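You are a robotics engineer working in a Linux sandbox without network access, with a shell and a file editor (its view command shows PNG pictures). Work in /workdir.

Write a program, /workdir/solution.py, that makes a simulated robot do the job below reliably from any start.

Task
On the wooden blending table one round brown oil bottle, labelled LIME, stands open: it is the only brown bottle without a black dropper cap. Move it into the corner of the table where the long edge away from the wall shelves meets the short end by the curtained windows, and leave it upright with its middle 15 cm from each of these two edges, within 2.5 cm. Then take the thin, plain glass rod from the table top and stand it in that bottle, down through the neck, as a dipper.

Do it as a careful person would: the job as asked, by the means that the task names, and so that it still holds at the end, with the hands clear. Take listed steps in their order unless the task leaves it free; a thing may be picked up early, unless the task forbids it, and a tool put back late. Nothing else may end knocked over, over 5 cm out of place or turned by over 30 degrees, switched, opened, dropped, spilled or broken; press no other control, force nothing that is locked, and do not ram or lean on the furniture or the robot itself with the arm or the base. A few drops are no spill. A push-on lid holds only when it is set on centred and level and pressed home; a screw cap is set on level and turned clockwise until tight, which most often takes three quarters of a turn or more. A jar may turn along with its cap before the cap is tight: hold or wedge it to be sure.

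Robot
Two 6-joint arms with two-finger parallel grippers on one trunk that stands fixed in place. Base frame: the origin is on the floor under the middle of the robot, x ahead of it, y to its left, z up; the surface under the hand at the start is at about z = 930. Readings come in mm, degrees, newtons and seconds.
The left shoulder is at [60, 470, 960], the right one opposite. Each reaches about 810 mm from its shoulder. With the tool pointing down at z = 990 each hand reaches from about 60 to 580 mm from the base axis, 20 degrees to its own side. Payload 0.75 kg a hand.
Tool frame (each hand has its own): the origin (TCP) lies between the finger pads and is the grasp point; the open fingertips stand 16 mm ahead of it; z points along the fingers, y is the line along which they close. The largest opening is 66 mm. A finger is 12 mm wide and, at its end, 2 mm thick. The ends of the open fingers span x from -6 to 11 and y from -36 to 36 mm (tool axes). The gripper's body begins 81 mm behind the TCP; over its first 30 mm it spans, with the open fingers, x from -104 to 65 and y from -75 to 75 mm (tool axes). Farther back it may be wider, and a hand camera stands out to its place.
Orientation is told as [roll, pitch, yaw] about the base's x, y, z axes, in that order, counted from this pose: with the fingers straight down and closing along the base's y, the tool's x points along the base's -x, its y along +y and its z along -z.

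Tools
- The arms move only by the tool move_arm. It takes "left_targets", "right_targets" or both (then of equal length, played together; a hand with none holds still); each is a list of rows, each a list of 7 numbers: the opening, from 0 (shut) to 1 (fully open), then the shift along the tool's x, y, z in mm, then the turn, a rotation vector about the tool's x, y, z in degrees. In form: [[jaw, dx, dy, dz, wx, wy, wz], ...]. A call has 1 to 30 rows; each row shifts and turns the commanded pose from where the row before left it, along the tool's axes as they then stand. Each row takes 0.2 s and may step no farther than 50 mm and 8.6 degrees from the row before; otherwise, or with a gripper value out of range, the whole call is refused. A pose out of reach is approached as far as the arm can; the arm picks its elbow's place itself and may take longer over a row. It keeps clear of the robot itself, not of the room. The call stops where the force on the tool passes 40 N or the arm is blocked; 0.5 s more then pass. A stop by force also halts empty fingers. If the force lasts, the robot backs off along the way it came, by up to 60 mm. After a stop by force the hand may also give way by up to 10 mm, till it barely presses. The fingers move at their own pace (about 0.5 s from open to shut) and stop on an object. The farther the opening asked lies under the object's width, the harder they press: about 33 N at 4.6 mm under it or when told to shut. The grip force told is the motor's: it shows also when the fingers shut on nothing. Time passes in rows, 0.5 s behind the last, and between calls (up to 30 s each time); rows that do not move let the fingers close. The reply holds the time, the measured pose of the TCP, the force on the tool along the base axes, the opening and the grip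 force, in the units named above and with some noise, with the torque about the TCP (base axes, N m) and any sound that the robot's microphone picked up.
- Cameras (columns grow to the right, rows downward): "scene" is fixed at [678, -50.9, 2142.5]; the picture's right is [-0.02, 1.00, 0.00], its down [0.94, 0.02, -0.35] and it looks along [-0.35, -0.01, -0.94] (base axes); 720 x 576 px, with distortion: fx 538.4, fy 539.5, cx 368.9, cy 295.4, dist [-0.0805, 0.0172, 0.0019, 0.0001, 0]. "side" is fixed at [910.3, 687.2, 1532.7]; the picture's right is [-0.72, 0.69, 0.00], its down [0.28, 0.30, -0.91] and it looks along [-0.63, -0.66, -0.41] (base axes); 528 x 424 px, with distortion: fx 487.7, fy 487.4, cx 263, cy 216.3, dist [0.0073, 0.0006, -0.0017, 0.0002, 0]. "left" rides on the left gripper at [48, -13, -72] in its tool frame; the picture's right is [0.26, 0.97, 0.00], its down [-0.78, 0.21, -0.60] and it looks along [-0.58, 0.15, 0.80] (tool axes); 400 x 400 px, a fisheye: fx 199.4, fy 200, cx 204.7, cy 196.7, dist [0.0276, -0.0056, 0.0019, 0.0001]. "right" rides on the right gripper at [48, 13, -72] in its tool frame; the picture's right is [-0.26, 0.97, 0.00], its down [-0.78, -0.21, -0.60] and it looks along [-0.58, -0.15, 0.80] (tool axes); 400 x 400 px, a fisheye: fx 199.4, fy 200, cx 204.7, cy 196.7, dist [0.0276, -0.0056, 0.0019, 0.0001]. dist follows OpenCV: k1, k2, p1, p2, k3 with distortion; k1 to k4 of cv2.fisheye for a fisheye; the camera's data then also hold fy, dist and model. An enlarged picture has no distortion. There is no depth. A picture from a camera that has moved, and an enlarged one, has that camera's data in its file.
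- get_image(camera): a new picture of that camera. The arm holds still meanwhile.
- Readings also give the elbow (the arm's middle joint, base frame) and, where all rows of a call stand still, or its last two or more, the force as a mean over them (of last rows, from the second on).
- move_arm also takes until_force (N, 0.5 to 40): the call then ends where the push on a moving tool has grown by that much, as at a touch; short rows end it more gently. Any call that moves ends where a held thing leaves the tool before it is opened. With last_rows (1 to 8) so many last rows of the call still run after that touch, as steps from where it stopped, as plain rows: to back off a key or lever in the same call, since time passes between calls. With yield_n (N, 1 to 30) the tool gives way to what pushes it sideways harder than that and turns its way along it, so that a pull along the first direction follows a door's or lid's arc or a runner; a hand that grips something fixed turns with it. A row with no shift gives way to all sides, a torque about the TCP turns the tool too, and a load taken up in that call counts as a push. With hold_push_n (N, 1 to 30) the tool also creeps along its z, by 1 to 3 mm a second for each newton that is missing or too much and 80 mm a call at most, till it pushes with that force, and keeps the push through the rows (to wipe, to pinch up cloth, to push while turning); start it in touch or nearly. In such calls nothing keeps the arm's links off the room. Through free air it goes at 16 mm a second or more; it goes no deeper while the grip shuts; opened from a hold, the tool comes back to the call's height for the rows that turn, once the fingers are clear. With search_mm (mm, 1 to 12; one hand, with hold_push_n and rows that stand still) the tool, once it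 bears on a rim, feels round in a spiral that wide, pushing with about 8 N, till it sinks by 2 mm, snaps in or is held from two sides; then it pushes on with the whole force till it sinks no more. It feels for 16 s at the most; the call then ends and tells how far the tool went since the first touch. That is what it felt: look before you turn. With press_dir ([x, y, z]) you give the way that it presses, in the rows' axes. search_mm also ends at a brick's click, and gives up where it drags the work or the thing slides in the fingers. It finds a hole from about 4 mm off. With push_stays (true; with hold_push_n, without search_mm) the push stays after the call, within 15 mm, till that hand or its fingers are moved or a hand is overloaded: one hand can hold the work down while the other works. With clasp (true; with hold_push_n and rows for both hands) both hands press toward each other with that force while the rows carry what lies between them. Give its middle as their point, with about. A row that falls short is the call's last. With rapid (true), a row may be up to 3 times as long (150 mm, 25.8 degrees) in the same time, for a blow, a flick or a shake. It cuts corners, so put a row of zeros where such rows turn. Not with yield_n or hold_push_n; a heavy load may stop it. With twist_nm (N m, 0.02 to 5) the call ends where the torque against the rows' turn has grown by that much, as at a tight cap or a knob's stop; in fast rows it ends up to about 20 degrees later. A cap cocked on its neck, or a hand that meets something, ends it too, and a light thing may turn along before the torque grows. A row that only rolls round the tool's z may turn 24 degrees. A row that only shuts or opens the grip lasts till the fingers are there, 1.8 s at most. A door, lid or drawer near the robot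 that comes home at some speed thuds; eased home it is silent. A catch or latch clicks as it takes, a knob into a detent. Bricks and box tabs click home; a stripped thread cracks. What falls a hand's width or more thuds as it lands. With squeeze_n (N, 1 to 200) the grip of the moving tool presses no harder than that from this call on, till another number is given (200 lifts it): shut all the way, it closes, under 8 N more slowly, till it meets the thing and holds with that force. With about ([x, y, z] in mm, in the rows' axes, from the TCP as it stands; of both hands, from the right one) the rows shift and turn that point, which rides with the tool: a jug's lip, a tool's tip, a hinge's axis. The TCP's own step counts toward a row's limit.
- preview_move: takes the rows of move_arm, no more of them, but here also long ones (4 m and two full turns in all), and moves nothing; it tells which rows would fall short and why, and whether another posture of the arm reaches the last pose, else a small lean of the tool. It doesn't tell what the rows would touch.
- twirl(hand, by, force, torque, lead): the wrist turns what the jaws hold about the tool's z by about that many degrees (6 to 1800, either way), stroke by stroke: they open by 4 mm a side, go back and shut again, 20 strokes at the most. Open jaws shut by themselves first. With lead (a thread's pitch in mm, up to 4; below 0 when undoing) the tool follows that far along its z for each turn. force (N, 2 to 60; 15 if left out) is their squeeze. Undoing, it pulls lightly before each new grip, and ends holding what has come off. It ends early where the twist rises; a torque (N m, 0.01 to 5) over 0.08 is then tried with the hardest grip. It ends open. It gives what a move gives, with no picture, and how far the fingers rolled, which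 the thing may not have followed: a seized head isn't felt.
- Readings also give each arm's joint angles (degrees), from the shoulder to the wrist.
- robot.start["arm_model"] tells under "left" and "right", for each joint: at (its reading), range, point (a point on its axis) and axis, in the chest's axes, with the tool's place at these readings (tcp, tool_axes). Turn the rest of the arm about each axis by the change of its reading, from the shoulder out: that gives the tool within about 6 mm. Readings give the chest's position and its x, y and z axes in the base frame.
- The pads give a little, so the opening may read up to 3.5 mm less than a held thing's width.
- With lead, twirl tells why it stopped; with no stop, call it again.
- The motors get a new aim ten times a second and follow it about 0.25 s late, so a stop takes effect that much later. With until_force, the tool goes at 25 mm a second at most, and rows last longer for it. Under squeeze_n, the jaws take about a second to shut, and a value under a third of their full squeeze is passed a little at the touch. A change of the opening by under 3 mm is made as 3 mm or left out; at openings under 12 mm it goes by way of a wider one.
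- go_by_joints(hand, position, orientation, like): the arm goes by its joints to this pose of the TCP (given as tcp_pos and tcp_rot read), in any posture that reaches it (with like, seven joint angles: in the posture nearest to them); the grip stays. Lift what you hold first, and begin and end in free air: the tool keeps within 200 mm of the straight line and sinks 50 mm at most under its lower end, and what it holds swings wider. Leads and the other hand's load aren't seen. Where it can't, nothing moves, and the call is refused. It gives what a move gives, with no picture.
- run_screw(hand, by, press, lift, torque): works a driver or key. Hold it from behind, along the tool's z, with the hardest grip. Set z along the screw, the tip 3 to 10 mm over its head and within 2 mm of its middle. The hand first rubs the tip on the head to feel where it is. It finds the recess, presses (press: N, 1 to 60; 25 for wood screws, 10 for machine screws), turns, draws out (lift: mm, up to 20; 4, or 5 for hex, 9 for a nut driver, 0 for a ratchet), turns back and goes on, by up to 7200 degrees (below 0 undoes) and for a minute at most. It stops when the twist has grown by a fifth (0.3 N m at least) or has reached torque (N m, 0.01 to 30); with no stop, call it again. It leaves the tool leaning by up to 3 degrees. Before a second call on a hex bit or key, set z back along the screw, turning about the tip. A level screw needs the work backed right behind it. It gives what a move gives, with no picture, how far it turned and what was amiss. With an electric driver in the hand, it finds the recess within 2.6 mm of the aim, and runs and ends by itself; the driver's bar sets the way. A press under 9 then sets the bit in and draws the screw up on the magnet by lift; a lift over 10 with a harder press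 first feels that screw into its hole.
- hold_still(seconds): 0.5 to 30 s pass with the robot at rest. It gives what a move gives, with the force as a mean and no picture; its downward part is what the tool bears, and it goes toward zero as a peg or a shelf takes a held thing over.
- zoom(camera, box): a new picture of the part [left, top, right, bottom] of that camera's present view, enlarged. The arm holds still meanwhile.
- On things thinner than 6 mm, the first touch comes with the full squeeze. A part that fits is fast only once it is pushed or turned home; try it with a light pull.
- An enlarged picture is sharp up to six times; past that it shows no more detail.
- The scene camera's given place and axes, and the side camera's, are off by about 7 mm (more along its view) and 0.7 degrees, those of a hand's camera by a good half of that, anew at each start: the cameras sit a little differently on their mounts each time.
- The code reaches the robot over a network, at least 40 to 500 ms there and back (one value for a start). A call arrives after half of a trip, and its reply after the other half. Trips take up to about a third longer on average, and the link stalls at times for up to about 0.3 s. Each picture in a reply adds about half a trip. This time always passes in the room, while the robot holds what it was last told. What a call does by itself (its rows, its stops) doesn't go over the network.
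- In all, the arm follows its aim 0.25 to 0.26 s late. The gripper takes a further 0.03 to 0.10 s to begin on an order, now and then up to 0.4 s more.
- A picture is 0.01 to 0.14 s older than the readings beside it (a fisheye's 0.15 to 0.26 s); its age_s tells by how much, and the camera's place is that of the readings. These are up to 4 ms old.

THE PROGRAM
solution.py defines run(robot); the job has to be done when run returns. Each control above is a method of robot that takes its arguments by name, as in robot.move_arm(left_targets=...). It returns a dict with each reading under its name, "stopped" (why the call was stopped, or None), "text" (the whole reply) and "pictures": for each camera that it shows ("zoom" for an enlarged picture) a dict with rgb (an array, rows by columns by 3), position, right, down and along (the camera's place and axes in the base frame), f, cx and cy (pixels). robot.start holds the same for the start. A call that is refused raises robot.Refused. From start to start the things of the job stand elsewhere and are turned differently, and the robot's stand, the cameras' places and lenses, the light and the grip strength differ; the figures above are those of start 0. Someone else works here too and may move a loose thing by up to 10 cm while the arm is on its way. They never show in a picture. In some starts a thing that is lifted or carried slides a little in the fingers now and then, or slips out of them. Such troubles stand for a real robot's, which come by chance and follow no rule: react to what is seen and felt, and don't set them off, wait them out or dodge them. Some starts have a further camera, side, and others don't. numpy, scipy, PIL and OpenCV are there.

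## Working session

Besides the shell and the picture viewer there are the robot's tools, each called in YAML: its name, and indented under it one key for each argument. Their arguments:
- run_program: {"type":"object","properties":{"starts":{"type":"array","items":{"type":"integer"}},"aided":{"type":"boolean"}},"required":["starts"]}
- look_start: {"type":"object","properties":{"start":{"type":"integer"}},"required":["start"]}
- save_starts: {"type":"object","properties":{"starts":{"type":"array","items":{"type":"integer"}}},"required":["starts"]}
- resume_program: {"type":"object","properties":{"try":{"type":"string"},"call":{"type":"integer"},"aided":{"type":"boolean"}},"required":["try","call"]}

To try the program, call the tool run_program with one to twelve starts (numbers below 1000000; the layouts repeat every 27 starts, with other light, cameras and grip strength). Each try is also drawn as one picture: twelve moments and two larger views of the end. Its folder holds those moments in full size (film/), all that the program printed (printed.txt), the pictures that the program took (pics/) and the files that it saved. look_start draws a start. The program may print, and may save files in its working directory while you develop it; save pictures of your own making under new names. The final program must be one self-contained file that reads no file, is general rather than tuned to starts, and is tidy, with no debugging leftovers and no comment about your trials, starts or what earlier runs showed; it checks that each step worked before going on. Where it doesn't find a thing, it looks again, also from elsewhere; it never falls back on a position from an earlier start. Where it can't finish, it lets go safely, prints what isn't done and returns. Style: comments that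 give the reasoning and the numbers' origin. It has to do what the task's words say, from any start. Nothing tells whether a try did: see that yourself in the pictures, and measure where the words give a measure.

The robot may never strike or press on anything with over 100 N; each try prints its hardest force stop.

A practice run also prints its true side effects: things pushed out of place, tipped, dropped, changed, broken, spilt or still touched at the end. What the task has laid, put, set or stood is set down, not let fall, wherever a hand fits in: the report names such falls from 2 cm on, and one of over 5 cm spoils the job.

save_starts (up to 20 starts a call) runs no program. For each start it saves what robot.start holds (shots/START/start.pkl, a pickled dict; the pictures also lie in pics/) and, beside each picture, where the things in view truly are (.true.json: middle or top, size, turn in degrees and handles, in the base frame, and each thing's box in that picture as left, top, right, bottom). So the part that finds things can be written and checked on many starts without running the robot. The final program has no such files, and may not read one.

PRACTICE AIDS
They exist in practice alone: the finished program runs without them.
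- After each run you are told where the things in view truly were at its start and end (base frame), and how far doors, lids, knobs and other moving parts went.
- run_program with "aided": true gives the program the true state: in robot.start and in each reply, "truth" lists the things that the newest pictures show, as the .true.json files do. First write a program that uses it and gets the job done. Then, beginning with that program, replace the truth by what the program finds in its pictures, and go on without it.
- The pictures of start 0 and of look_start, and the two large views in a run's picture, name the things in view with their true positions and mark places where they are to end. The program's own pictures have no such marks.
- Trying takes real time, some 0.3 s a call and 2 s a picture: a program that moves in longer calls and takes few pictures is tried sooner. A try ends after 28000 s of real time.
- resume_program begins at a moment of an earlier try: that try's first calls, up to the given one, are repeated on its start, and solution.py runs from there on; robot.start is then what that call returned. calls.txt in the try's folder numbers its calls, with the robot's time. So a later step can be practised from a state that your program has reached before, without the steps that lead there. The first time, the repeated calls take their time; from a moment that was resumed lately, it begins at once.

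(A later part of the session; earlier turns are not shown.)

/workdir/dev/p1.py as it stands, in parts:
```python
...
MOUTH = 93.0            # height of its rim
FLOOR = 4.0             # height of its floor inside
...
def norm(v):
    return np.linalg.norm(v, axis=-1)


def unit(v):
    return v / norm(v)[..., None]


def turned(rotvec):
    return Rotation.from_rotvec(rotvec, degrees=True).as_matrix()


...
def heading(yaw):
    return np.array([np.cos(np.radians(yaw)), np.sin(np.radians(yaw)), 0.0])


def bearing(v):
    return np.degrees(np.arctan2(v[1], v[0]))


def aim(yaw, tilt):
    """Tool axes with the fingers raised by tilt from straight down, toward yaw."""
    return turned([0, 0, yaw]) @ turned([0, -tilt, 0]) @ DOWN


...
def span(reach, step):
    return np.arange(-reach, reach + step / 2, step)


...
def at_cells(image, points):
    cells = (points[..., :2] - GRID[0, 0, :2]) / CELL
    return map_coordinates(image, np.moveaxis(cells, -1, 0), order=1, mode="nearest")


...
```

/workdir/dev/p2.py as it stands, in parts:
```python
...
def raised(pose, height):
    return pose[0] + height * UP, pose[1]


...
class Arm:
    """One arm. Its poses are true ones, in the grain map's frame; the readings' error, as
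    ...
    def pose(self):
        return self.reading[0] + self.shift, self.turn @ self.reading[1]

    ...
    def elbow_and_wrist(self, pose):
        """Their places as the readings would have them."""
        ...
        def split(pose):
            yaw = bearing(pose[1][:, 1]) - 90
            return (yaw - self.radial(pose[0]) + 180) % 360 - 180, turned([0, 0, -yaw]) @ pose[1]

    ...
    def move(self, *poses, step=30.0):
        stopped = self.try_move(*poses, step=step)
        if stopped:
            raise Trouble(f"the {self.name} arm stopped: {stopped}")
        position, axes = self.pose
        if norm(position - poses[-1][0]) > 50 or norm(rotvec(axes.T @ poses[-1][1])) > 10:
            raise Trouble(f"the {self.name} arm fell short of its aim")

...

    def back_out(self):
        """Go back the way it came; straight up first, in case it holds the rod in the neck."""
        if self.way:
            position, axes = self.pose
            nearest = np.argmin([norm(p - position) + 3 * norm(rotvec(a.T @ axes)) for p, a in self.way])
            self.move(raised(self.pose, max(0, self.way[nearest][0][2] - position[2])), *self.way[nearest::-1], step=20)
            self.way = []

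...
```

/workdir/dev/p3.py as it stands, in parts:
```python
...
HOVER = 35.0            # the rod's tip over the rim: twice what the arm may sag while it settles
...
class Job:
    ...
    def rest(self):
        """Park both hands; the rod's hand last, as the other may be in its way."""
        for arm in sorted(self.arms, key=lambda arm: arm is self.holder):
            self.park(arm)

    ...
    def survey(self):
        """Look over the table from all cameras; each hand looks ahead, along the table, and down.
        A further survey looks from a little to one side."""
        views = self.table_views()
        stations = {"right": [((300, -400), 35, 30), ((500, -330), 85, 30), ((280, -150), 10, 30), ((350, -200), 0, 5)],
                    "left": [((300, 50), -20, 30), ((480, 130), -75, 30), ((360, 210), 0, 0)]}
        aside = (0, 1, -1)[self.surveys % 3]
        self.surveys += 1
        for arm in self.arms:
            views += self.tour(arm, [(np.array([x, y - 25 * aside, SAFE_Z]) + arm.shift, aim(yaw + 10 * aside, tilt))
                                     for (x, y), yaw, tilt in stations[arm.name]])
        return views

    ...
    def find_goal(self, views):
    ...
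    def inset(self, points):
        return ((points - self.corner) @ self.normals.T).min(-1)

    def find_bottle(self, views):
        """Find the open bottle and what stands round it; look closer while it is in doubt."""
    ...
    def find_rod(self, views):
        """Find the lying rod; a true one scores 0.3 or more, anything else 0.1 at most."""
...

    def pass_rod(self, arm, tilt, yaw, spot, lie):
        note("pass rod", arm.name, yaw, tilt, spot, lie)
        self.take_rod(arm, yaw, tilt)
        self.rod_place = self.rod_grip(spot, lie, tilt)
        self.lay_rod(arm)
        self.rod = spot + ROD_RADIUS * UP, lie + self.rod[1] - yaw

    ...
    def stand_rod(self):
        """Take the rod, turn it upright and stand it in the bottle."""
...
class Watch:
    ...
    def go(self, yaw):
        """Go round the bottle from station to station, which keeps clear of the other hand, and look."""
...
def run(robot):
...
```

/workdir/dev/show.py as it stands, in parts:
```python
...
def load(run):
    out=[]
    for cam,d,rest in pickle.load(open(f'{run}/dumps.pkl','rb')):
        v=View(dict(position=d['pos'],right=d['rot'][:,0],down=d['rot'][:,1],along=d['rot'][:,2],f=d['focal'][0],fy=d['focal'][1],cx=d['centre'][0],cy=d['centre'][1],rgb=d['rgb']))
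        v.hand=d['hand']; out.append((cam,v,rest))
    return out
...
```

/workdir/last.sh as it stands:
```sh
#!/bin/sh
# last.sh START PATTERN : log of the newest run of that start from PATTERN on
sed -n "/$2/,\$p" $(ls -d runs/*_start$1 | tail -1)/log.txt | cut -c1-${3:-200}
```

```bash
cd /workdir && ./last.sh 3 "INJECT" 210 | grep -vE "look (left|right) at|lower|PROBE|candidates" | head -50; echo; ./last.sh 6 "INJECT" 200 | grep -v PROBE | head -44
```

```text
 167.0 #102 INJECT rod drop in turn
 173.0 #104    >> heard: thud
 174.2 #105 TROUBLE injected: held thing left the tool 
 228.4 #134 rod [ 426.9 -113.   933. ] 12.0 0.31746477
 228.4 #134 rod plan 14.0 right 192.0 5 20.0 [-106.  -96.  -86.  -76.  -66.  -56.  -46.  -36.  -26.  -16.   -6.    4.   14.]
 251.2 #140 rod seen [2.  0.4 0. ] 372.0 0.5077932
 254.4 #143 rod seen [-4.9 -1.   0. ] 372.0 0.41691667
 257.0 #145   settle right [-0.1 -0.1  0.3] [-0.3  0.1 -0.2] [18.3 17.4  3.2]
 270.0 #156 gripped 4.7 [ 1.9 -2.5  4.2] 33.5
 275.4 #159    >> right hand out of reach, approached as far as the arm can: row 12 (row 12: the arm is stretched; short by 3.0 mm and 5.0 degrees)
 276.8 #160    >> right hand out of reach, approached as far as the arm can: row 4 (row 4: the arm is stretched; short by 2.0 mm and 5.0 degrees)
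 276.8 #160 TROUBLE the right arm fell short of its aim 
 360.5 #208 rod [ 428.8 -114.1  933. ] 12.0 0.31990874
 360.5 #208 rod plan 14.0 right 192.0 5 20.0 [-106.  -96.  -86.  -76.  -66.  -56.  -46.  -36.  -26.  -16.   -6.    4.   14.]
 383.4 #214 rod seen [2.  0.4 0. ] 371.5 0.49887982
 386.7 #217 rod seen [-4.  -0.3  0. ] 372.0 0.40981078
 389.3 #219   settle right [-0.6  0.5  0.7] [-0.1  0.4  0. ] [17.7 19.1  3.9]
 402.4 #230 gripped 4.7 [ 1.4 -2.1  3.9] 33.7
 411.5 #236    >> right hand out of reach, approached as far as the arm can: row 12 (row 12: the arm is stretched; short by 3.0 mm and 5.0 degrees)
 413.0 #237    >> right hand out of reach, approached as far as the arm can: row 4 (row 4: the arm is stretched; short by 1.0 mm and 4.0 degrees)
 413.0 #237 TROUBLE the right arm fell short of its aim 
 494.6 #284 rod [ 430.9 -113.4  933. ] 11.5 0.30050653
 494.6 #284 rod plan 12.799203872680664 right 191.5 5 20.0 [-106.  -96.  -86.  -76.  -66.  -56.  -46.  -36.  -26.  -16.   -6.    4.   14.]
 517.6 #290 rod seen [ 2.1 -0.1  0. ] 371.5 0.49900496
 521.0 #293 rod seen [-4.  -0.3  0. ] 371.5 0.403695
 523.6 #295   settle right [-1.   1.6 -0.4] [-0.   0.3 -0.1] [18.6 18.9  3.4]
 535.4 #305 gripped 4.7 [ 1. -2.  4.] 33.2
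 539.6 #307    >> right hand out of reach, approached as far as the arm can: row 12 (row 12: the arm is stretched; short by 5.0 mm and 5.0 degrees)
 541.0 #308    >> right hand out of reach, approached as far as the arm can: row 4 (row 4: the arm is stretched; short by 2.0 mm and 5.0 degrees)
 541.0 #308 TROUBLE the right arm fell short of its aim 
 545.2 #310    !! stopped stopped in row 2 (right hand): the force on the tool passed its limit at 40 N (the readings are from after the stop); the commanded pose is now the measured one
 545.2 #310    >> right hand out of reach, approached as far as the arm can: row 1 (row 1: joint 3, 5 at its end (1 is at the shoulder); short by 0.0 mm and 3.0 degrees) | stops so far: 1, the hardest at 40 N |
 545.2 #310 TROUBLE the right arm stopped: stopped in row 2 (right hand): the force on the tool passed its limit at 40 N (the readings are from after the stop); the commanded pose is now the measured one 
 546.2 #311    !! stopped stopped in row 2 (right hand): the force on the tool passed its limit at 40 N (the readings are from after the stop); the commanded pose is now the measured one
 546.2 #311    >> stops so far: 2, the hardest at 40 N | stopped in row 2 (right hand): the force on the tool passed its limit at 40 N (the readings are from after the stop); the commanded pose is now the measu
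 546.2 #311 TROUBLE the right arm stopped: stopped in row 2 (right hand): the force on the tool passed its limit at 40 N (the readings are from after the stop); the commanded pose is now the measured one 
 547.3 #312    !! stopped stopped in row 3 (right hand): the force on the tool passed its limit at 40 N (the readings are from after the stop); the commanded pose is now the measured one
 547.3 #312    >> stops so far: 3, the hardest at 40 N | stopped in row 3 (right hand): the force on the tool passed its limit at 40 N (the readings are from after the stop); the commanded pose is now the measu
 547.3 #312 TROUBLE the right arm stopped: stopped in row 3 (right hand): the force on the tool passed its limit at 40 N (the readings are from after the stop); the commanded pose is now the measured one 
 548.3 #313    !! stopped stopped in row 3 (right hand): the force on the tool passed its limit at 40 N (the readings are from after the stop); the commanded pose is now the measured one
 548.3 #313    >> stops so far: 4, the hardest at 40 N | stopped in row 3 (right hand): the force on the tool passed its limit at 40 N (the readings are from after the stop); the commanded pose is now the measu
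 548.3 #313 TROUBLE the right arm stopped: stopped in row 3 (right hand): the force on the tool passed its limit at 40 N (the readings are from after the stop); the commanded pose is now the measured one 
 549.5 #314    !! stopped stopped in row 3 (right hand): the force on the tool passed its limit at 40 N (the readings are from after the stop); the commanded pose is now the measured one
 549.5 #314    >> stops so far: 5, the hardest at 40 N | stopped in row 3 (right hand): the force on the tool passed its limit at 40 N (the readings are from after the stop); the commanded pose is now the measu
 549.5 #314 real 952

  87.5 #42 INJECT over the top
  87.5 #42 route -50.0 [array([482., -63., 992.]), array([439., 100., 992.])]
  89.6 #43 gripped 42.4 [ 0.4  1.2 -0.3]
  98.0 #47   carry [-2.9 -3.1 12.9]
  99.2 #48   carry [-2.8 -2.4 24.5]
 100.4 #49   carry [-0.  -0.7  9.4]
 101.7 #50   carry [ 0.5 -0.1  7.1]
 103.0 #51   carry [1.2 2.1 8.9]
 104.2 #52   carry [-0.7 -1.1  7.1]
 105.5 #53   carry [0.5 1.  5.9]
 106.8 #54   carry [-0.   0.3  6.3]
 108.0 #55   carry [ 0.2 -0.7  6. ]
 109.2 #56   carry [-0.8 -0.   6.5]
 110.0 #57    >> right hand out of reach, approached as far as the arm can: row 1 (row 1: the arm is stretched; short by 5.0 mm and 0.0 degrees)
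 110.0 #57   carry [  2.2 -11.6   6.8]
 110.8 #58    >> right hand out of reach, approached as far as the arm can: row 1 (row 1: the arm is stretched; short by 6.0 mm and 0.0 degrees)
 110.8 #58   carry [  3.9 -20.8   4.3]
 111.8 #59    >> right hand out of reach, approached as far as the arm can: row 1 (row 1: the arm is stretched; short by 10.0 mm and 0.0 degrees)
 111.8 #59   carry [  7.4 -30.7  -2.3]
 112.6 #60    >> right hand out of reach, approached as far as the arm can: row 1 (row 1: the arm is stretched; short by 13.0 mm and 0.0 degrees)
 112.6 #60   carry [  9.  -41.2  -1.8]
 113.8 #61    >> right hand out of reach, approached as far as the arm can: row 3 (row 3: the arm is stretched; short by 4.0 mm and 0.0 degrees)
 114.7 #62    >> right hand out of reach, approached as far as the arm can: row 1 (row 1: the arm is stretched; short by 14.0 mm and 0.0 degrees)
 114.7 #62   carry [  6.7 -41.7  15. ]
 115.5 #63    >> right hand out of reach, approached as far as the arm can: row 1 (row 1: the arm is stretched; short by 9.0 mm and 0.0 degrees)
 115.5 #63   carry [  3.1 -36.8  27.3]
 116.3 #64    >> right hand out of reach, approached as far as the arm can: row 1 (row 1: the arm is stretched; short by 9.0 mm and 0.0 degrees)
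 116.3 #64   carry [  1.9 -33.3  36.4]
 117.4 #65    >> right hand out of reach, approached as far as the arm can: row 2 (row 2: the arm is stretched; short by 9.0 mm and 0.0 degrees)
 117.4 #65   carry [  1.  -17.6  27.1]
 118.6 #66   carry [  0.4   2.7 -11. ]
 120.1 #67    !! stopped stopped in row 3 (right hand): the force on the tool passed its limit at 40 N (the readings are from after the stop); the commanded pose is now the measured one
 120.1 #67    >> stops so far: 1, the hardest at 40 N | stopped in row 3 (right hand): the force on the tool passed its limit at 40 N (the readings are from after the stop); the commanded pose is now 
 121.3 #68    >> stops so far: 1, the hardest at 40 N
 121.3 #68   lower [-0.6  2.6 59.1] 0 [-0.4 -1.2 -2.3]
 122.5 #69    >> stops so far: 1, the hardest at 40 N
 122.5 #69   lower [-0.4  2.5 51.1] 0 [13.5 20.1  6.2]
 123.7 #70    >> stops so far: 1, the hardest at 40 N
 123.7 #70   lower [-0.3  2.7 40.2] 0 [16.5 23.1  5.9]
 125.0 #71    >> stops so far: 1, the hardest at 40 N
 125.0 #71   lower [-0.3  2.9 30.8] 0 [17.7 24.   5.9]
 126.2 #72    >> stops so far: 1, the hardest at 40 N
 126.2 #72   lower [-0.3  2.6 20.4] 0 [19.1 26.1  4.3]
 127.4 #73    >> stops so far: 1, the hardest at 40 N
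```

View /workdir/runs/017_start3/film.png

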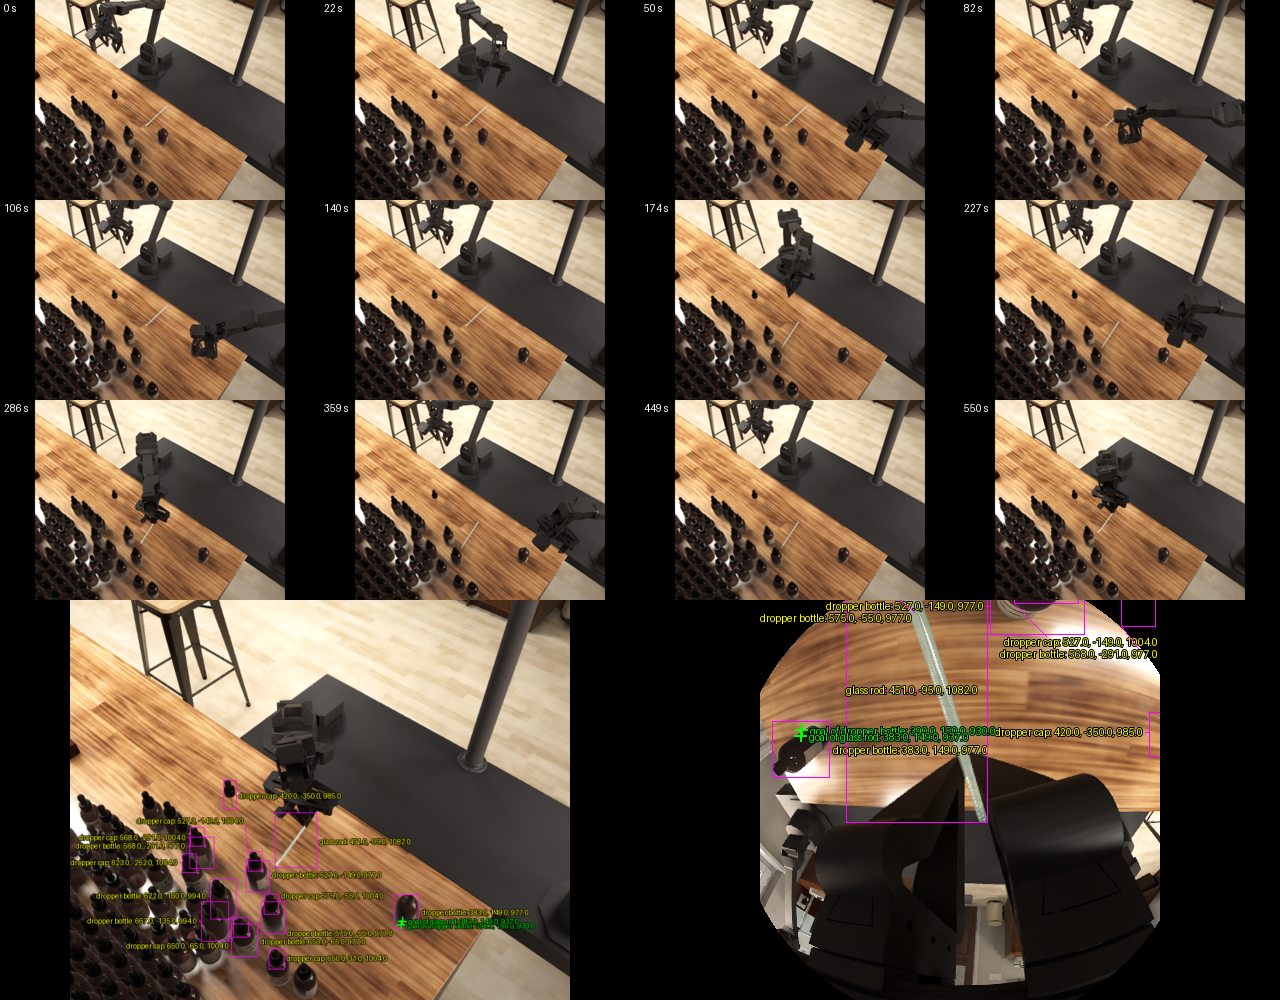

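```bash
cd /workdir && cat > dev/t20.py <<'E'
import pickle,glob,re,numpy as np,sys
np.set_printoptions(suppress=True,precision=0,linewidth=200)
d=sorted(glob.glob(f'runs/*_start{sys.argv[1]}'))[-1]
C=pickle.load(open(d+'/calls.pkl','rb'))
for i in range(int(sys.argv[2])-1,int(sys.argv[3])):
    k,kw,r=C[i]
    if k!='move_arm': continue
    name=list(kw)[0].split('_')[0]
    t=np.array(kw[name+'_targets'])
    print(i+1,name[0],len(t),'sum',t.sum(0)[1:],'pos',np.array(r[name+'_tcp_pos']),'rot',np.array(r[name+'_tcp_rot']),'j',np.array(r[name+'_joint angles']),np.array(r[name+'_ft_force']))
E
python3 dev/t20.py 3 155 166; echo; python3 dev/t20.py 3 305 314; echo;  python3 dev/t20.py 6 60 68; cat dev/t16.py; python3 -c "
import pickle
m=pickle.load(open('shots/3/start.pkl','rb'))['arm_model']['right']; print(m)"
```

```text
155 r 3 sum [-1.  0. -6.  0. -0.  0.] pos [ 403. -118.  948.] rot [   1.   -7. -165.] j [  45.   34.    0.   62.    3.   91. -150.] [-15. -14.   3.]
156 r 1 sum [0. 0. 0. 0. 0. 0.] pos [ 404. -121.  948.] rot [   1.   -8. -165.] j [  44.   34.    0.   62.    3.   91. -151.] [-12. -14.   6.]
157 r 3 sum [ -3.  -3. -16.   0.  -0.   0.] pos [ 402. -118.  954.] rot [   1.   -8. -165.] j [  45.   34.    0.   60.    3.   93. -151.] [-14. -14.  -6.]
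158 r 3 sum [ -1.   0. -10.   0.   0.   0.] pos [ 402. -116.  960.] rot [   1.   -8. -165.] j [  45.   34.    0.   59.    3.   94. -151.] [-12. -12.  -6.]
159 r 30 sum [ -13.  -32. -233.   31.  -21.  104.] pos [ 402. -120. 1160.] rot [ -10.    3. -179.] j [  44.   36.    0.   14.    6.  120. -134.] [-5. -3. -1.]
160 r 24 sum [ 45.  59. 224.  -3. -53.  11.] pos [ 396. -121. 1161.] rot [-16.  -8. 176.] j [  39.   36.    0.   16.   19.  120. -124.] [-6. -4. -3.]
161 r 9 sum [  7.   1.  14.  -5.  12. -22.] pos [ 407. -116. 1131.] rot [ -10.    7. -165.] j [  43.   26.    0.   40.    6.  103. -150.] [11.  9.  5.]
162 r 10 sum [-10.  15. 135. -11. -15.   1.] pos [ 403. -117. 1014.] rot [  -0.   -6. -165.] j [  45.   32.    0.   52.    3.  100. -150.] [2. 2. 5.]
165 r 3 sum [ 2.  1.  7. -1. -3.  0.] pos [ 402. -118. 1002.] rot [   1.   -9. -165.] j [  44.   35.    0.   50.    3.  103. -150.] [-18. -16.  -7.]
166 r 3 sum [ 3. -0.  7.  0.  0.  0.] pos [ 406. -118.  996.] rot [   0.   -9. -165.] j [  44.   35.    0.   51.    4.  102. -150.] [3. 3. 6.]

305 r 1 sum [0. 0. 0. 0. 0. 0.] pos [ 407. -120.  948.] rot [   1.   -8. -166.] j [  44.   34.    0.   61.    3.   92. -150.] [-7. -6.  4.]
306 r 3 sum [ -3.  -2. -16.   0.   0.   0.] pos [ 406. -119.  960.] rot [   1.   -8. -166.] j [  44.   35.    0.   58.    3.   95. -150.] [-14. -15.  -5.]
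307 r 30 sum [ -14.  -32. -234.   31.  -21.  103.] pos [ 405. -119. 1155.] rot [-10.   3. 179.] j [  43.   37.    0.   14.    6.  120. -133.] [-4. -4. -1.]
308 r 24 sum [ 45.  63. 225.  -3. -53.  11.] pos [ 399. -119. 1159.] rot [-16.  -8. 174.] j [  39.   38.    0.   14.   20.  121. -123.] [-6. -5. -2.]
309 r 9 sum [  7.   2.  11.  -5.  12. -23.] pos [ 410. -116. 1146.] rot [  -9.    5. -166.] j [  43.   44.    0.    2.    6.  125. -147.] [13. 13. 19.]
310 r 10 sum [-12.  18. 149.  -9. -13.   1.] pos [ 408. -117. 1113.] rot [  -5.   -2. -165.] j [  44.   45.    0.    8.    6.  126. -148.] [14. 13. 17.]
311 r 11 sum [ -7.  13. 117.  -5.  -6.   0.] pos [ 410. -116. 1103.] rot [  -4.   -3. -165.] j [  43.   46.    0.    9.    6.  126. -148.] [-1. -2. -5.]
312 r 11 sum [ -9.  12. 107.  -5.  -4.   0.] pos [ 410. -114. 1097.] rot [  -4.   -4. -165.] j [  43.   46.    0.    8.    6.  126. -147.] [4. 6. 5.]
313 r 11 sum [-10.  13. 100.  -4.  -4.   0.] pos [ 410. -113. 1095.] rot [  -4.   -4. -165.] j [  43.   47.    0.    8.    7.  126. -147.] [8. 8. 8.]
314 r 11 sum [-10.  13.  98.  -5.  -3.  -0.] pos [ 410. -113. 1093.] rot [  -4.   -4. -165.] j [  43.   47.    0.    8.    7.  126. -147.] [9. 9. 9.]

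60 r 3 sum [-22.  33.  19.   1.  -0.   1.] pos [ 448.   52. 1126.] rot [  3. -42.  54.] j [52. 45.  0. 17.  4. 76. -2.] [ -7. -11.  -8.]
61 r 3 sum [-5.  0. -6.  0.  0. -0.] pos [ 446.   51. 1133.] rot [  3. -42.  54.] j [52. 45.  0. 16.  4. 77. -2.] [-4. -6. -4.]
62 r 3 sum [-16.  29.  29.   1.   0.   1.] pos [ 446.   52. 1131.] rot [  3. -42.  54.] j [52. 45.  0. 16.  4. 77. -2.] [4. 4. 4.]
63 r 3 sum [-9. 28. 35.  1. -0.  1.] pos [ 442.   57. 1131.] rot [  3. -43.  54.] j [53. 45.  0. 15.  3. 77. -2.] [ -7. -10.  -5.]
64 r 3 sum [ 1. 22. 43.  1.  0.  1.] pos [ 441.   60. 1128.] rot [  3. -43.  54.] j [53. 46.  0. 15.  3. 77. -1.] [-2. -3.  1.]
65 r 3 sum [ 8. 19. 48.  1.  0.  1.] pos [ 440.   76. 1107.] rot [  2. -43.  54.] j [55. 49.  0. 14.  2. 75.  0.] [-5. -8. -2.]
66 r 3 sum [11. 10. 32.  0.  0.  0.] pos [ 440.   96. 1057.] rot [  2. -41.  53.] j [56. 51.  0. 18.  0. 70.  2.] [-1. -3. -6.]
67 r 3 sum [ 2. -1. -2. -0. -2. -0.] pos [ 438.   95. 1041.] rot [  3. -40.  53.] j [56. 46.  0. 30.  1. 63.  2.] [ 8. 11.  6.]
68 r 3 sum [ 5. -0.  5.  0. -0.  0.] pos [ 439.   96. 1028.] rot [  3. -40.  53.] j [56. 46.  0. 33.  1. 61.  2.] [-0. -1. -2.]
# offline: plans for displaced rods
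import sys,copy,glob,time
sys.argv=sys.argv[:1]
exec(open('dev/t13.py').read().split("if __name__")[0]); exec(open('dev/p2.py').read()); exec(open('dev/p3.py').read())
np.set_printoptions(suppress=True,precision=1,linewidth=200)
class R: pass
for run in ['014_start9','013_start20','013_start4','014_start11','014_start16','014_start2']:
    s=int(run.split('start')[1]); V=survey(run)
    r=R(); r.start=pickle.load(open(f'shots/{s}/start.pkl','rb')); j=Job(r); j.find_goal(V); j.find_bottle(V); j.find_rod(V)
    j.bottle=j.goal; m0,y0=j.rod; dips=j.dip_merits(); print(run,{(a.name[0],t):round(m) for (a,t),m in dips.items()})
    j.take_rod=lambda *a: None; j.lay_rod=lambda *a: None
    for dy in (-100,-50,0,50,100):
        out=[]
        for dx,dyaw in ((0,0),(30,10),(30,-10),(-20,0),(80,0),(0,60),(0,-90),(0,180)):
            j.rod=(m0+[dx,dy,0],y0+dyaw); m,arm,tilt,yaw=j.plan_rod(dips,*j.rod); t=f'{arm.name[0]}{m:.0f}/{tilt}'+('f' if abs(yaw-j.rod[1])>90 else '')
            if m<3:
                t0=time.time(); g=j.plan_pass(dips); tt=time.time()-t0
                t+='>NONE' if len(g)==1 else f'>{g[1].name[0]}{g[0]:.0f}/{g[2]}@{g[4][0]-j.corner[0]:.0f},{g[4][1]-j.corner[1]:.0f},{g[5]:.0f}'
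            out.append(t)
        print('  ',dy,' '.join(out))
print(tt,j.arms[0].wrist_to_tcp,j.arms[0].upper,j.arms[0].fore)
{'at': [-0.01, -19.24, 0.0, 90.73, -0.11, 108.94, -0.16], 'range': [[-175.0, 175.0], [-104.0, 70.0], [0.0, 0.0], [2.0, 178.0], [-175.0, 175.0], [-105.0, 126.0], [-175.0, 175.0]], 'point': [[60.0, -470.0, -48.1], [60.0, -470.0, 0.0], [60.0, -470.0, 0.0], [17.4, -470.0, 302.9], [207.0, -470.0, 366.4], [301.9, -470.0, 398.1], [301.1, -470.2, 293.4]], 'axis': [[0.0, 0.0, 1.0], [0.0002, 1.0, 0.0], [0.0, 0.0, 0.0], [0.0002, 1.0, 0.0], [0.9483, -0.0002, 0.3174], [0.0008, 1.0, -0.0019], [-0.0075, -0.0019, -1.0]], 'slides': [False, False, False, False, False, False, False], 'tcp': [300.4, -470.4, 198.4], 'tool_axes': [[-1.0, -0.0011, 0.0067], [-0.0012, 1.0, -0.0019], [-0.0067, -0.0019, -1.0]]}
```

```bash
cd /workdir && cat dev/t13.py | head -50; ./last.sh 5 "INJECT" 210 | grep -E "#[0-9]+ (rod |cand|TROUBLE)" | head; for s in 1 8 10 11 12 13; do echo "== $s"; ./last.sh $s "INJECT" 170 | grep -vE "look (left|right) at|PROBE|neck|sight|carry \[" | head -14; done
```

```text
# offline: rebuild the survey's views of a run and cache them
import sys,pickle,json,glob,os,numpy as np
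sys.path.insert(0,'dev')
exec(open('dev/p1.py').read())
def note(*a): pass
from load import load,truth
def survey(run,upto=None):
    cache=f'/tmp/sv_{run}.pkl'
    if os.path.exists(cache):
        out=[]
        for n,p,pos,rot,hand in pickle.load(open(cache,'rb')):
            v=View(p); v.pos,v.rot,v.hand,v.name=pos,rot,hand,n; out.append(v)
        return out
    pics=load(run); D=dict(pics); g=GrainMap(); scene=View(D['000_scene']); g.add(scene)
    side=View(D['000_side']) if '000_side' in D else None
    log=open(f'runs/{run}/log.txt').read()
    import re
    last=int(re.search(r'#(\d+) corner',log)[1])
    cams={m[1]:np.array([float(x) for x in m[2].split()]) for m in re.finditer(r'camera (\w+) \[(.*?)\]',log)}
    calls=pickle.load(open(f'runs/{run}/calls.pkl','rb'))
    out=[];nz=0
    ks=[i+1 for i,c in enumerate(calls) if c[0] in('zoom','get_image')]
    for k,(n,p) in zip(ks,[a for a in pics if a[0][:3]!='000']):
        if k>last: continue
        v=View(p)
        if 'zoom' in n:
            nz+=1
            if nz<=2:
                g.add(v)
                if nz==2 and side: g.locate(side,1,15)
                continue
            if side and norm(v.pos-np.array(D['000_side']['position']))<1: v.pos,v.rot=side.pos,side.rot
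        else:
            name=n[4:]; r=calls[k-2][2]
            R=Rotation.from_euler('xyz',r[name+'_tcp_rot'],degrees=True).as_matrix()@DOWN
            v.hand=((v.pos-r[name+'_tcp_pos'])@R+cams[name],R.T@v.rot,r[name+'_width'])
            if not g.locate(v,4,20): print('fail',n); continue
            g.add(v)
        out.append((n,p,v.pos,v.rot,v.hand))
    pickle.dump(out,open(cache,'wb'))
    return survey(run)
if __name__=='__main__':
    import cv2
    rows=[]
    for run in sys.argv[1:]:
        V=survey(run); c,N=find_corner(V); print(run,c,[v.name for v in V])
        P=c+lattice(np.arange(-25,60,0.33),np.arange(-60,25,0.33))@np.array([N[0],-N[1]]); n=int(len(P)**.5)
        tiles=[]
        for v in V:
            ch=[v.sample(v.rgb[...,i],P) for i in (2,1,0)]
 206.6 #126 TROUBLE the rod and the bottle's neck were not seen from two sides 
 276.2 #158 candidates [(0.8, array([388., 134.])), (0.05, array([ 564., -140.])), (0.03, array([628., -92.]))]
 276.2 #158 rod [508.   85.4 933. ] 66.5 0.4623799
 276.2 #158 TROUBLE no arm reaches both the rod and the bottle 
 330.2 #185 candidates [(0.95, array([390., 136.])), (0.03, array([628., -92.])), (0.03, array([ 572., -494.]))]
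 330.2 #185 rod [508.   85.4 933. ] 66.5 0.46293074
 330.2 #185 TROUBLE no arm reaches both the rod and the bottle 
 384.6 #212 candidates [(0.85, array([388., 134.])), (0.03, array([628., -92.])), (0.03, array([640., -58.]))]
 384.6 #212 rod [508.   85.4 933. ] 66.5 0.45847982
 384.6 #212 TROUBLE no arm reaches both the rod and the bottle 
== 1
  82.4 #42 INJECT bottle slip
 100.4 #57 width 41.8
 119.2 #74   lower [ 1.3 -1.4 29.6] 7 [  6.2 -13.   19.2]
 120.3 #75   lower [ 2.  -1.3 29.1] 14 [  2.2 -11.1  24.6]
 121.5 #76   lower [ 2.3 -1.5 28.7] 21 [ 1.3 -9.6 29.8]
 122.6 #77 placed [ 1.8 -1.4 28.6] 41.8
 126.8 #81 bottle seen [389.2 166.1 930. ] [-0.8 -2.4  0. ] 0.7264476772078841
 126.8 #81 rod plan 25.0 right -0.5 10 -20.0 [-103.  -93.  -83.  -73.  -63.  -53.  -43.  -33.  -23.  -13.]
 142.3 #86 rod seen [ 2. -1.  0.] 0.0 0.49803525
 145.3 #89 rod seen [-1. -1.  0.] 181.0 0.4096896
 147.8 #91   settle right [0.3 0.2 0.8] [ 0.2  0.1 -0.2] [3.3 1.7 7.4]
 148.9 #92   lower [-0.2 -0.3 15.1] 0 [2.  1.8 6.4]
 150.1 #93   lower [ 1.3 -0.1  7.5] 0 [-0.7 -0.6  2.1]
 151.2 #94   lower [-0.2  0.3  1.3] 0 [3.  3.1 7.3]
== 8
 281.8 #165 INJECT slide
 281.8 #166   rod [ -5.    0.4 131.7] [0.05 0.   1.  ] was [ -6.2  -5.2 131.8] sd [4.88 1.22] worst 0.3
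 281.8 #167   rod [ -1.4  -0.4 131.7] [0.01 0.01 1.  ] was [ -6.2  -5.2 131.8] sd [0.59 0.56] worst 0.3
 281.8 #167   descend to 103.0
 283.4 #168   lower [-0.   1.4 29.1] 7 [2.8 3.7 5.8]
 284.6 #169   lower [ 0.3  0.4 20.1] 0 [2.3 4.9 5.2]
 285.9 #170   lower [ 0.4 -1.  14. ] 0 [2.3 4.  6.2]
 287.1 #171   lower [ 1.1 -0.1  7.6] 0 [2.  1.8 5.9]
 288.2 #172   lower [ 0.5 -0.6  1. ] 0 [1.6 3.6 6. ]
 288.2 #173   rod [  2.2  -0.6 101.1] [0. 0. 1.] was [  0.4  -0.9 103.9] sd [2.62 0.76] worst 0.6
 288.2 #174   rod [  1.2  -0.4 100.7] [-0.  0.  1.] was [  0.4  -0.9 103.9] sd [0.53 0.51] worst 0.6
 288.2 #174   descend to 73.0
 289.9 #175   lower [ 1.2 -0.1 20.8] 0 [1.6 3.2 5.8]
 291.1 #176   lower [ 0.2 -0.4 13.6] 0 [2.7 4.  6.1]
== 10
 188.2 #120 INJECT rim
 191.3 #122   settle right [ 1.4  3.4 -9.3] [-1.1  0.  -0.2] [-3.9 -8.  -3.4]
 192.4 #123   settle right [ 1.   4.1 -9.2] [-1.   0.3  0. ] [-0.1 -1.7 -5.8]
 193.6 #124   settle right [-0.5  2.5 -2.1] [0.1 0.2 0.3] [ 7.4 21.  -0.2]
 194.8 #125   settle right [-1.1 -0.3  1.1] [0.3 0.1 0.3] [ 5.8 20.3 -0.4]
 194.8 #127   rod [ -1.5   7.9 124.8] [ 0. -0.  1.] was [ -1.3   0.5 124.1] sd [3.96 0.6 ] worst 0.2
 194.8 #128   rod [ -2.    7.9 124.8] [ 0. -0.  1.] was [ -1.3   0.5 124.1] sd [0.56 0.56] worst 0.2
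 194.8 #128   descend to 103.0
 196.5 #129   lower [-0.4  0.9 13.7] 0 [ 7.9 20.6  0.2]
 197.7 #130   lower [ 0.3 -1.5  9.6] 0 [ 5.9 18.7  0.7]
 198.9 #131   lower [ 0.4 -2.8  8.1] 0 [ 4.7 14.4  1. ]
 200.2 #132   lower [-0.1 -3.   8. ] 7 [2.1 4.6 2.3]
 201.3 #133   lower [-0.7 -2.8  7.5] 14 [-3.1 -9.   0.1]
 202.5 #134   lower [-0.7  0.5  0.4] 0 [ -4.8 -13.1  -0.5]
== 11
 215.7 #127 INJECT rim
 219.7 #129   settle right [ 0.2  1.3 -5. ] [-0.7 -0.1 -0. ] [ -8.1 -20.3  -2.8]
 219.7 #131   rod [  0.4  -0.  117.8] [-0.    0.01  1.  ] was [  0.4  -0.  117.8] sd [5. 5.] worst 0.0
 219.7 #132   rod [  0.4  -0.  117.8] [-0.    0.01  1.  ] was [  0.4  -0.  117.8] sd [5. 5.] worst 0.0
 227.3 #136   rod [  0.4  -0.  117.8] [-0.    0.01  1.  ] was [  0.4  -0.  117.8] sd [5. 5.] worst 0.0
 231.6 #140   rod [  0.4  -0.  117.8] [-0.    0.01  1.  ] was [  0.4  -0.  117.8] sd [5. 5.] worst 0.0
 236.3 #144   rod [  0.4  -0.  117.8] [-0.    0.01  1.  ] was [  0.4  -0.  117.8] sd [5. 5.] worst 0.0
 240.7 #148   rod [  0.4  -0.  117.8] [-0.    0.01  1.  ] was [  0.4  -0.  117.8] sd [5. 5.] worst 0.0
 264.4 #156   lower [ 0.1 -0.4 45. ] 0 [1.1 1.4 3.9]
 265.7 #157   lower [ 0.  -0.6 38.9] 0 [2.2 3.2 6.2]
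 267.1 #158   lower [ 2.2 -0.1 32. ] 0 [2.2 3.1 6.1]
 268.5 #159   lower [-0.7 -0.2 23.4] 0 [2.2 3.  6. ]
 269.8 #160   lower [-0.8  0.8 18.9] 0 [1.3 2.7 5.5]
 271.2 #161   lower [-1.2  0.3 11.3] 0 [1.  2.9 6.4]
== 12
 122.1 #75 INJECT bottle moved after placing
 122.1 #75 rod plan 25.0 right -0.5 10 10.0 [-104.  -94.  -84.  -74.  -64.  -54.  -44.  -34.  -24.  -14.   -4.    6.]
 138.4 #80 rod seen [0. 0. 0.] -1.0 0.52534145
 141.2 #83 rod seen [ 2. -1.  0.] 179.5 0.4455759
 143.8 #85   settle right [ 0.3 -0.2  1. ] [ 0.4 -0.2 -0.1] [2.7 2.3 5.6]
 145.1 #86   lower [ 0.4  0.2 15.7] 0 [2.3 2.4 6.3]
 146.2 #87   lower [0.2 0.2 8.5] 0 [2.8 2.1 6.2]
 147.4 #88   lower [0.1 0.7 3. ] 0 [ 5.4  4.9 13.1]
 148.6 #89   lower [0.2 0.7 3.1] 4 [ 4.7  5.3 15.4]
 149.8 #90   lower [0.2 0.8 3. ] 8 [ 3.8  5.8 20.1]
 151.1 #91   lower [0.2 0.7 3. ] 12 [ 2.8  5.5 24.4]
 153.3 #93 gripped 4.5 [-1.2  2.2  2.9] 32.9
 168.2 #99 upright 4.7 [52.4, 21.8, 0.0, 78.2, 135.0, 25.1, -135.4]
 168.2 #101   rod [-13.3 -18.9 138.5] [0.04 0.02 1.  ] was [ -1.2  -6.6 148.5] sd [ 6.69 11.05] worst 0.1
== 13
  62.7 #30 INJECT bottle moved before
  62.7 #30 carry left merit 23.8 tilt 35 -52.716329884808864 -43.78787172495494 [442.4 -32.4 930. ] to [387.9 155.6 930. ]
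  76.6 #33 bottle seen [438.4 -58.4 930. ] [ -4. -26.   0.] 0.22076790994793627
  76.6 #33 TROUBLE the bottle does not stand where it was expected 
 146.1 #61 candidates [(0.91, array([450., -74.])), (0.07, array([ 592., -198.])), (0.05, array([ 328., -560.]))]
 146.1 #61 rod [ 346. -146.  933.] 0.5 0.45114174
 146.1 #61 carry left merit 23.3 tilt 45 -39.008576804272295 -13.78787172495494 [452.4 -70.4 930. ] to [387.9 155.6 930. ]
 158.1 #64 bottle seen [453.6 -71.6 930. ] [ 1.2 -1.2  0. ] 0.710634411501545
 167.5 #67 bottle seen [454.  -71.6 930. ] [0.4 0.  0. ] 0.6528330334941074
 173.1 #68   settle left [-0.4  1.1 -1.2] [ 0.5  0.5 -0.2] [-9.3 13.6 -1.2]
 174.5 #70 bottle seen [454.  -71.2 930. ] [0.  0.4 0. ] 0.5907644249939767
 181.3 #72   settle left [2.  0.1 1.4] [-0.  -0.2  0.1] [-10.1  15.9  -0.9]
 181.3 #72 route 73.9 [array([458., -73., 993.]), array([390., 155., 993.])]
 184.0 #73 gripped 41.5 [ 0.9 -1.5  1. ]
```

```bash
cd /workdir && python3 - <<'E'
import glob,re,ast
for d in sorted(glob.glob('runs/017_*')):
    L=open(d+'/log.txt').read().splitlines()
    for a,b in zip(L,L[1:]):
        if 'PROBE' in a:
            reach=a.split('PROBE')[1].split()[0]; out=ast.literal_eval(a[a.index('[('):])
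            bad=[(dd,c,e) for dd,r in out for c,e in r if e>8 and c>0.26]
            print(d[9:],reach,'true',b.split('] [')[1][:26],'false',sorted(bad,key=lambda x:-x[1])[:4])
E
```

```text
start1 24 true  1.6 -1.2  0. ] 0.49698229 false [(75, 0.76, 98), (75, 0.58, 111), (35, 0.31, 10), (35, 0.3, 9)]
start1 12 true 0.8 0.  0. ] 0.44267448907 false [(25, 0.28, 9)]
start1 6 true 0.4 0.  0. ] 0.43323235715 false []
start1 24 true -0.8 -2.4  0. ] 0.72644767 false [(35, 0.47, 10), (35, 0.45, 9), (25, 0.4, 10)]
start10 24 true 3.2 0.4 0. ] 0.70648668904 false [(75, 0.7, 99), (35, 0.46, 9), (35, 0.4, 10), (50, 0.27, 36)]
start10 12 true -0.8  0.   0. ] 0.55605164 false [(25, 0.28, 38), (35, 0.28, 38)]
start10 6 true -0.4 -0.4  0. ] 0.61806171 false [(35, 0.28, 34), (25, 0.27, 17), (25, 0.27, 28), (50, 0.27, 46)]
start10 24 true 0.  3.2 0. ] 0.73718057115 false [(35, 0.52, 11), (35, 0.41, 9), (35, 0.3, 20), (50, 0.28, 22)]
start11 24 true  1.2 -0.8  0. ] 0.71449607 false [(75, 0.77, 102), (35, 0.39, 9), (35, 0.32, 9)]
start11 12 true 0.4 0.4 0. ] 0.74353465844 false [(25, 0.34, 11), (25, 0.31, 11), (25, 0.27, 12)]
start11 6 true -0.4 -0.8  0. ] 0.74205069 false [(25, 0.27, 17), (25, 0.27, 17)]
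start11 24 true 0.4 3.2 0. ] 0.84680529329 false [(35, 0.45, 11), (35, 0.42, 9), (35, 0.27, 17)]
start12 24 true 0.8 0.  0. ] 0.72551761066 false [(75, 0.72, 108), (35, 0.35, 11), (35, 0.32, 12), (35, 0.28, 15)]
start12 12 true -0.4  0.   0. ] 0.68953685 false [(25, 0.31, 13), (25, 0.28, 13)]
start12 6 true 0.4 0.  0. ] 0.50530295054 false []
start12 24 true 2.4 0.8 0. ] 0.76755583533 false [(35, 0.55, 9), (35, 0.39, 10), (50, 0.27, 24)]
start13 24 true  -4. -26.   0.] 0.22076790 false [(75, 0.75, 103), (25, 0.66, 41), (25, 0.66, 41), (35, 0.66, 41)]
start13 24 true  1.2 -1.2  0. ] 0.71063441 false [(75, 0.73, 95), (75, 0.66, 107), (35, 0.4, 11), (35, 0.31, 10)]
start13 12 true 0.4 0.  0. ] 0.65283303349 false [(25, 0.31, 12), (25, 0.28, 12)]
start13 6 true 0.  0.4 0. ] 0.59076442499 false []
start13 24 true -4.8  0.   0. ] 0.85043610 false [(35, 0.67, 9), (35, 0.3, 9)]
start3 24 true 2. 0. 0.] 0.73828147373809 false [(35, 0.41, 10), (35, 0.27, 12)]
start3 12 true 0. 0. 0.] 0.68519878578160 false []
start3 6 true -0.4  0.4  0. ] 0.56132727 false []
start3 24 true 2.4 1.2 0. ] 0.77357391180 false [(35, 0.43, 10), (35, 0.34, 11), (35, 0.29, 14), (50, 0.29, 15)]
start5 24 true  2.  -0.8  0. ] 0.57957385 false [(75, 0.74, 105), (35, 0.36, 11), (35, 0.31, 13), (50, 0.31, 14)]
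start5 12 true  0.4 -0.8  0. ] 0.58578643 false []
start5 6 true -0.8 -0.4  0. ] 0.58712979 false [(75, 0.31, 74)]
start5 24 true -2.   0.4  0. ] 0.78806395 false [(35, 0.54, 9), (35, 0.44, 9)]
start6 24 true 1.2 1.6 0. ] 0.66121325856 false [(75, 0.76, 99), (35, 0.42, 11), (50, 0.39, 15), (35, 0.36, 10)]
start6 12 true 0.  0.4 0. ] 0.76348361366 false [(25, 0.35, 13), (25, 0.34, 13), (25, 0.3, 15), (35, 0.3, 15)]
start6 6 true -0.4  0.4  0. ] 0.71020024 false [(25, 0.3, 14), (25, 0.28, 14)]
start8 24 true  0.4 -1.2  0. ] 0.68142982 false [(75, 0.67, 102), (35, 0.41, 10), (35, 0.39, 10), (35, 0.29, 23)]
start8 12 true  0.4 -0.8  0. ] 0.68037400 false [(25, 0.44, 9), (25, 0.42, 10), (25, 0.39, 12), (25, 0.33, 12)]
start8 6 true  0.  -0.4  0. ] 0.57330804 false []
start8 24 true  0.8 -0.4  0. ] 0.70208526 false [(35, 0.48, 9), (35, 0.42, 9)]
```

```bash
cd /workdir && cat > dev/t21.py <<'E'
# offline: ideal arms follow the whole rod plan; report the worst slack term along each path
import sys,copy,glob,time,traceback
N=int(sys.argv[1]) if len(sys.argv)>1 else 40
sys.argv=sys.argv[:1]
exec(open('dev/t13.py').read().split("if __name__")[0]); exec(open('dev/p2.py').read()); exec(open('dev/p3.py').read())
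np.set_printoptions(suppress=True,precision=0,linewidth=200)
class R: pass
def terms(self,pose):
    elbow,wrist=self.elbow_and_wrist(pose); line,forearm=wrist-self.shoulder,unit(wrist-elbow)
    straight=aim(bearing(line),np.degrees(np.arccos(-forearm[2]))); local=straight.T@pose[1]
    bend=np.degrees(np.arccos(np.clip(local[2,2],-1,1))); rolls=max(abs(bearing(local[:,2])),abs(bearing(local[2]*[-1,1,1])))
    return dict(stretch=self.upper+self.fore-12-norm(line),near=norm(line[:2])-90,bend=3*(119-bend),straight=2*(bend-14),rolls=3*(166-rolls))
LOG=[]
def send(self,rows):
    for r in rows:
        r=np.array(r,float); p,a=self.reading
        if norm(r[1:4])>50 or norm(r[4:])>8.6: LOG.append((-99,'rowsize','',self.name))
        self.reading=(p+a@r[1:4],a@turned(r[4:])); t=terms(self,self.reading); k=min(t,key=t.get)
        if t[k]<-6: LOG.append((round(t[k]),k,'/'.join(f.name for f in traceback.extract_stack() if f.name in('park','take_rod','lay_rod','pass_rod','back_out','travel','go')),self.name))
    self.width=5 if self.jaw==0 else self.jaw*66
Arm.send=send; Arm.look=lambda s,g:None; Arm.lower=lambda s,p,**k:s.move(p)
Job.see_rod=lambda s,a,m,y:(m,y)
def feed(s,arm,w,rod):
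    for y in (min(w.stations),max(w.stations)) if w.stations else (): w.go(y)
    arm.move(raised(arm.pose,-(MOUTH+HOVER-FLOOR)))
    if not w.stations or np.ptp(list(w.stations))<35: LOG.append((-50,'stations',str(len(w.stations)),''))
Job.feed_rod=feed
def one(run):
    s=int(run.split('start')[1]); V=survey(run); out=[]
    r=R(); r.start=pickle.load(open(f'shots/{s}/start.pkl','rb')); j0=Job(r); j0.find_goal(V); j0.find_bottle(V); j0.find_rod(V)
    j0.bottle=j0.goal; m0,y0=j0.rod; rg=np.random.default_rng(s); bad=0
    for i in range(N):
        j=copy.copy(j0); j.arms=[Arm(r,'right'),Arm(r,'left')]
        while True:
            if i%2: kind='drop'; m=m0+rg.uniform(0,1)*(j.goal-m0)*[1,1,0]+np.r_[rg.normal(0,60,2),0]; y=rg.uniform(0,360)
            else: kind='move'; m=m0+rg.uniform(20,100)*heading(rg.uniform(0,360)); y=y0+rg.uniform(-30,30)
            pts=m+span(80,20)[:,None]*heading(y)
            if j.inset(m)>40 and at_cells(j.distance,pts).min()>8 and norm((pts-j.goal)[:,:2]).min()>35: break
        j.rod=(m,y); LOG.clear(); t0=time.time()
        try: j.rest(); j.stand_rod(); j.rest()
        except Trouble as e: LOG.append((-999,str(e),'',''))
        if LOG: bad+=1; out.append(f'  {kind} {m[:2]} {y%360:.0f} {sorted(LOG)[0]}')
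    return f'{run} goal {j0.goal[:2]} bad {bad}/{N}\n'+'\n'.join(out)
from multiprocessing import Pool
with Pool(6) as p:
    for t in p.map(one,['014_start9','013_start20','013_start4','014_start11','014_start16','014_start2']): print(t)
E
nproc; time OMP_NUM_THREADS=1 python3 dev/t21.py 30
```

```text
2
014_start9 goal [435. 289.] bad 6/30
  drop [407. 213.] 175 (-64, 'stretch', 'take_rod/travel', 'left')
  drop [361. 299.] 218 (-53, 'stretch', 'take_rod/travel', 'left')
  drop [391.  41.] 48 (-15, 'stretch', 'take_rod/travel', 'left')
  drop [364. 237.] 286 (-64, 'stretch', 'take_rod/travel', 'left')
  drop [380. 230.] 269 (-53, 'stretch', 'take_rod/travel', 'left')
  drop [508.  89.] 186 (-60, 'stretch', 'take_rod/travel', 'left')
013_start20 goal [446. 185.] bad 3/30
  drop [527. 122.] 63 (-999, 'no arm reaches both the rod and the bottle', '', '')
  drop [393. 138.] 188 (-12, 'bend', '', 'left')
  drop [ 355. -110.] 248 (-42, 'bend', '', 'right')
013_start4 goal [490. 130.] bad 9/30
  drop [489. -24.] 196 (-9, 'stretch', 'take_rod/travel', 'right')
  drop [431. -24.] 240 (-49, 'stretch', 'take_rod/travel', 'right')
  drop [480.  69.] 177 (-999, 'no arm reaches both the rod and the bottle', '', '')
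  move [ 513. -225.] 352 (-18, 'stretch', '', 'right')
  drop [407. -20.] 205 (-49, 'stretch', 'take_rod/travel', 'right')
  move [ 503. -188.] 5 (-23, 'stretch', '', 'right')
  drop [423. -45.] 293 (-42, 'stretch', 'take_rod/travel', 'right')
  drop [577.  47.] 227 (-999, 'no arm reaches both the rod and the bottle', '', '')
  drop [552.  80.] 31 (-999, 'no arm reaches both the rod and the bottle', '', '')
014_start11 goal [394. 202.] bad 6/30
  drop [362.  53.] 99 (-25, 'stretch', '', 'left')
  drop [318. -21.] 289 (-22, 'bend', 'take_rod/travel', 'right')
  drop [319.   8.] 155 (-37, 'stretch', '', 'left')
  drop [468. 120.] 157 (-49, 'stretch', '', 'left')
  drop [392. 135.] 179 (-30, 'bend', '', 'left')
  drop [ 389. -137.] 229 (-14, 'stretch', '', 'left')
014_start16 goal [367.  52.] bad 2/30
  drop [335. -32.] 289 (-21, 'stretch', '', 'right')
  drop [490. -91.] 80 (-999, 'no arm reaches both the rod and the bottle', '', '')
014_start2 goal [436.  79.] bad 2/30
  drop [428. -67.] 125 (-9, 'stretch', 'take_rod/travel', 'right')
  drop [495.  89.] 232 (-999, 'no arm reaches both the rod and the bottle', '', '')
real	1m44.301s
user	3m21.476s
sys	0m1.951s
```

```bash
cd /workdir && cp solution.py /tmp/solution_faults.py && cat > solution.py <<'E'
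import numpy as np
def run(robot):
    s = robot.start
    print(s["right_tcp_pos"], s["right_tcp_rot"], s["right_joint angles"])
    p = np.array(s["right_tcp_pos"]); out = p[:2] - [60, -470]; out /= np.linalg.norm(out)
    p[:2] -= 80 * out
    r = robot.go_by_joints(hand="right", position=[float(x) for x in p], orientation=s["right_tcp_rot"], like=s["right_joint angles"])
    print(r["stopped"], r["right_tcp_pos"], r["right_tcp_rot"], r["right_joint angles"], r["right_width"], r["t"] - s["t"])
    r = robot.move_arm(right_targets=[[0, 0, 0, 15, 0, 0, 0]] * 4)
    print(r["stopped"], r["right_tcp_pos"], r["right_joint angles"])
E
sed -n 305,313p runs/017_start3/calls.txt | cut -c1-120
```

```text
305 535.4 s move_arm
306 536.6 s move_arm
307 539.6 s move_arm
308 541.0 s move_arm
309 543.4 s move_arm
310 545.2 s move_arm
311 546.2 s move_arm
312 547.3 s move_arm
313 548.3 s move_arm
```

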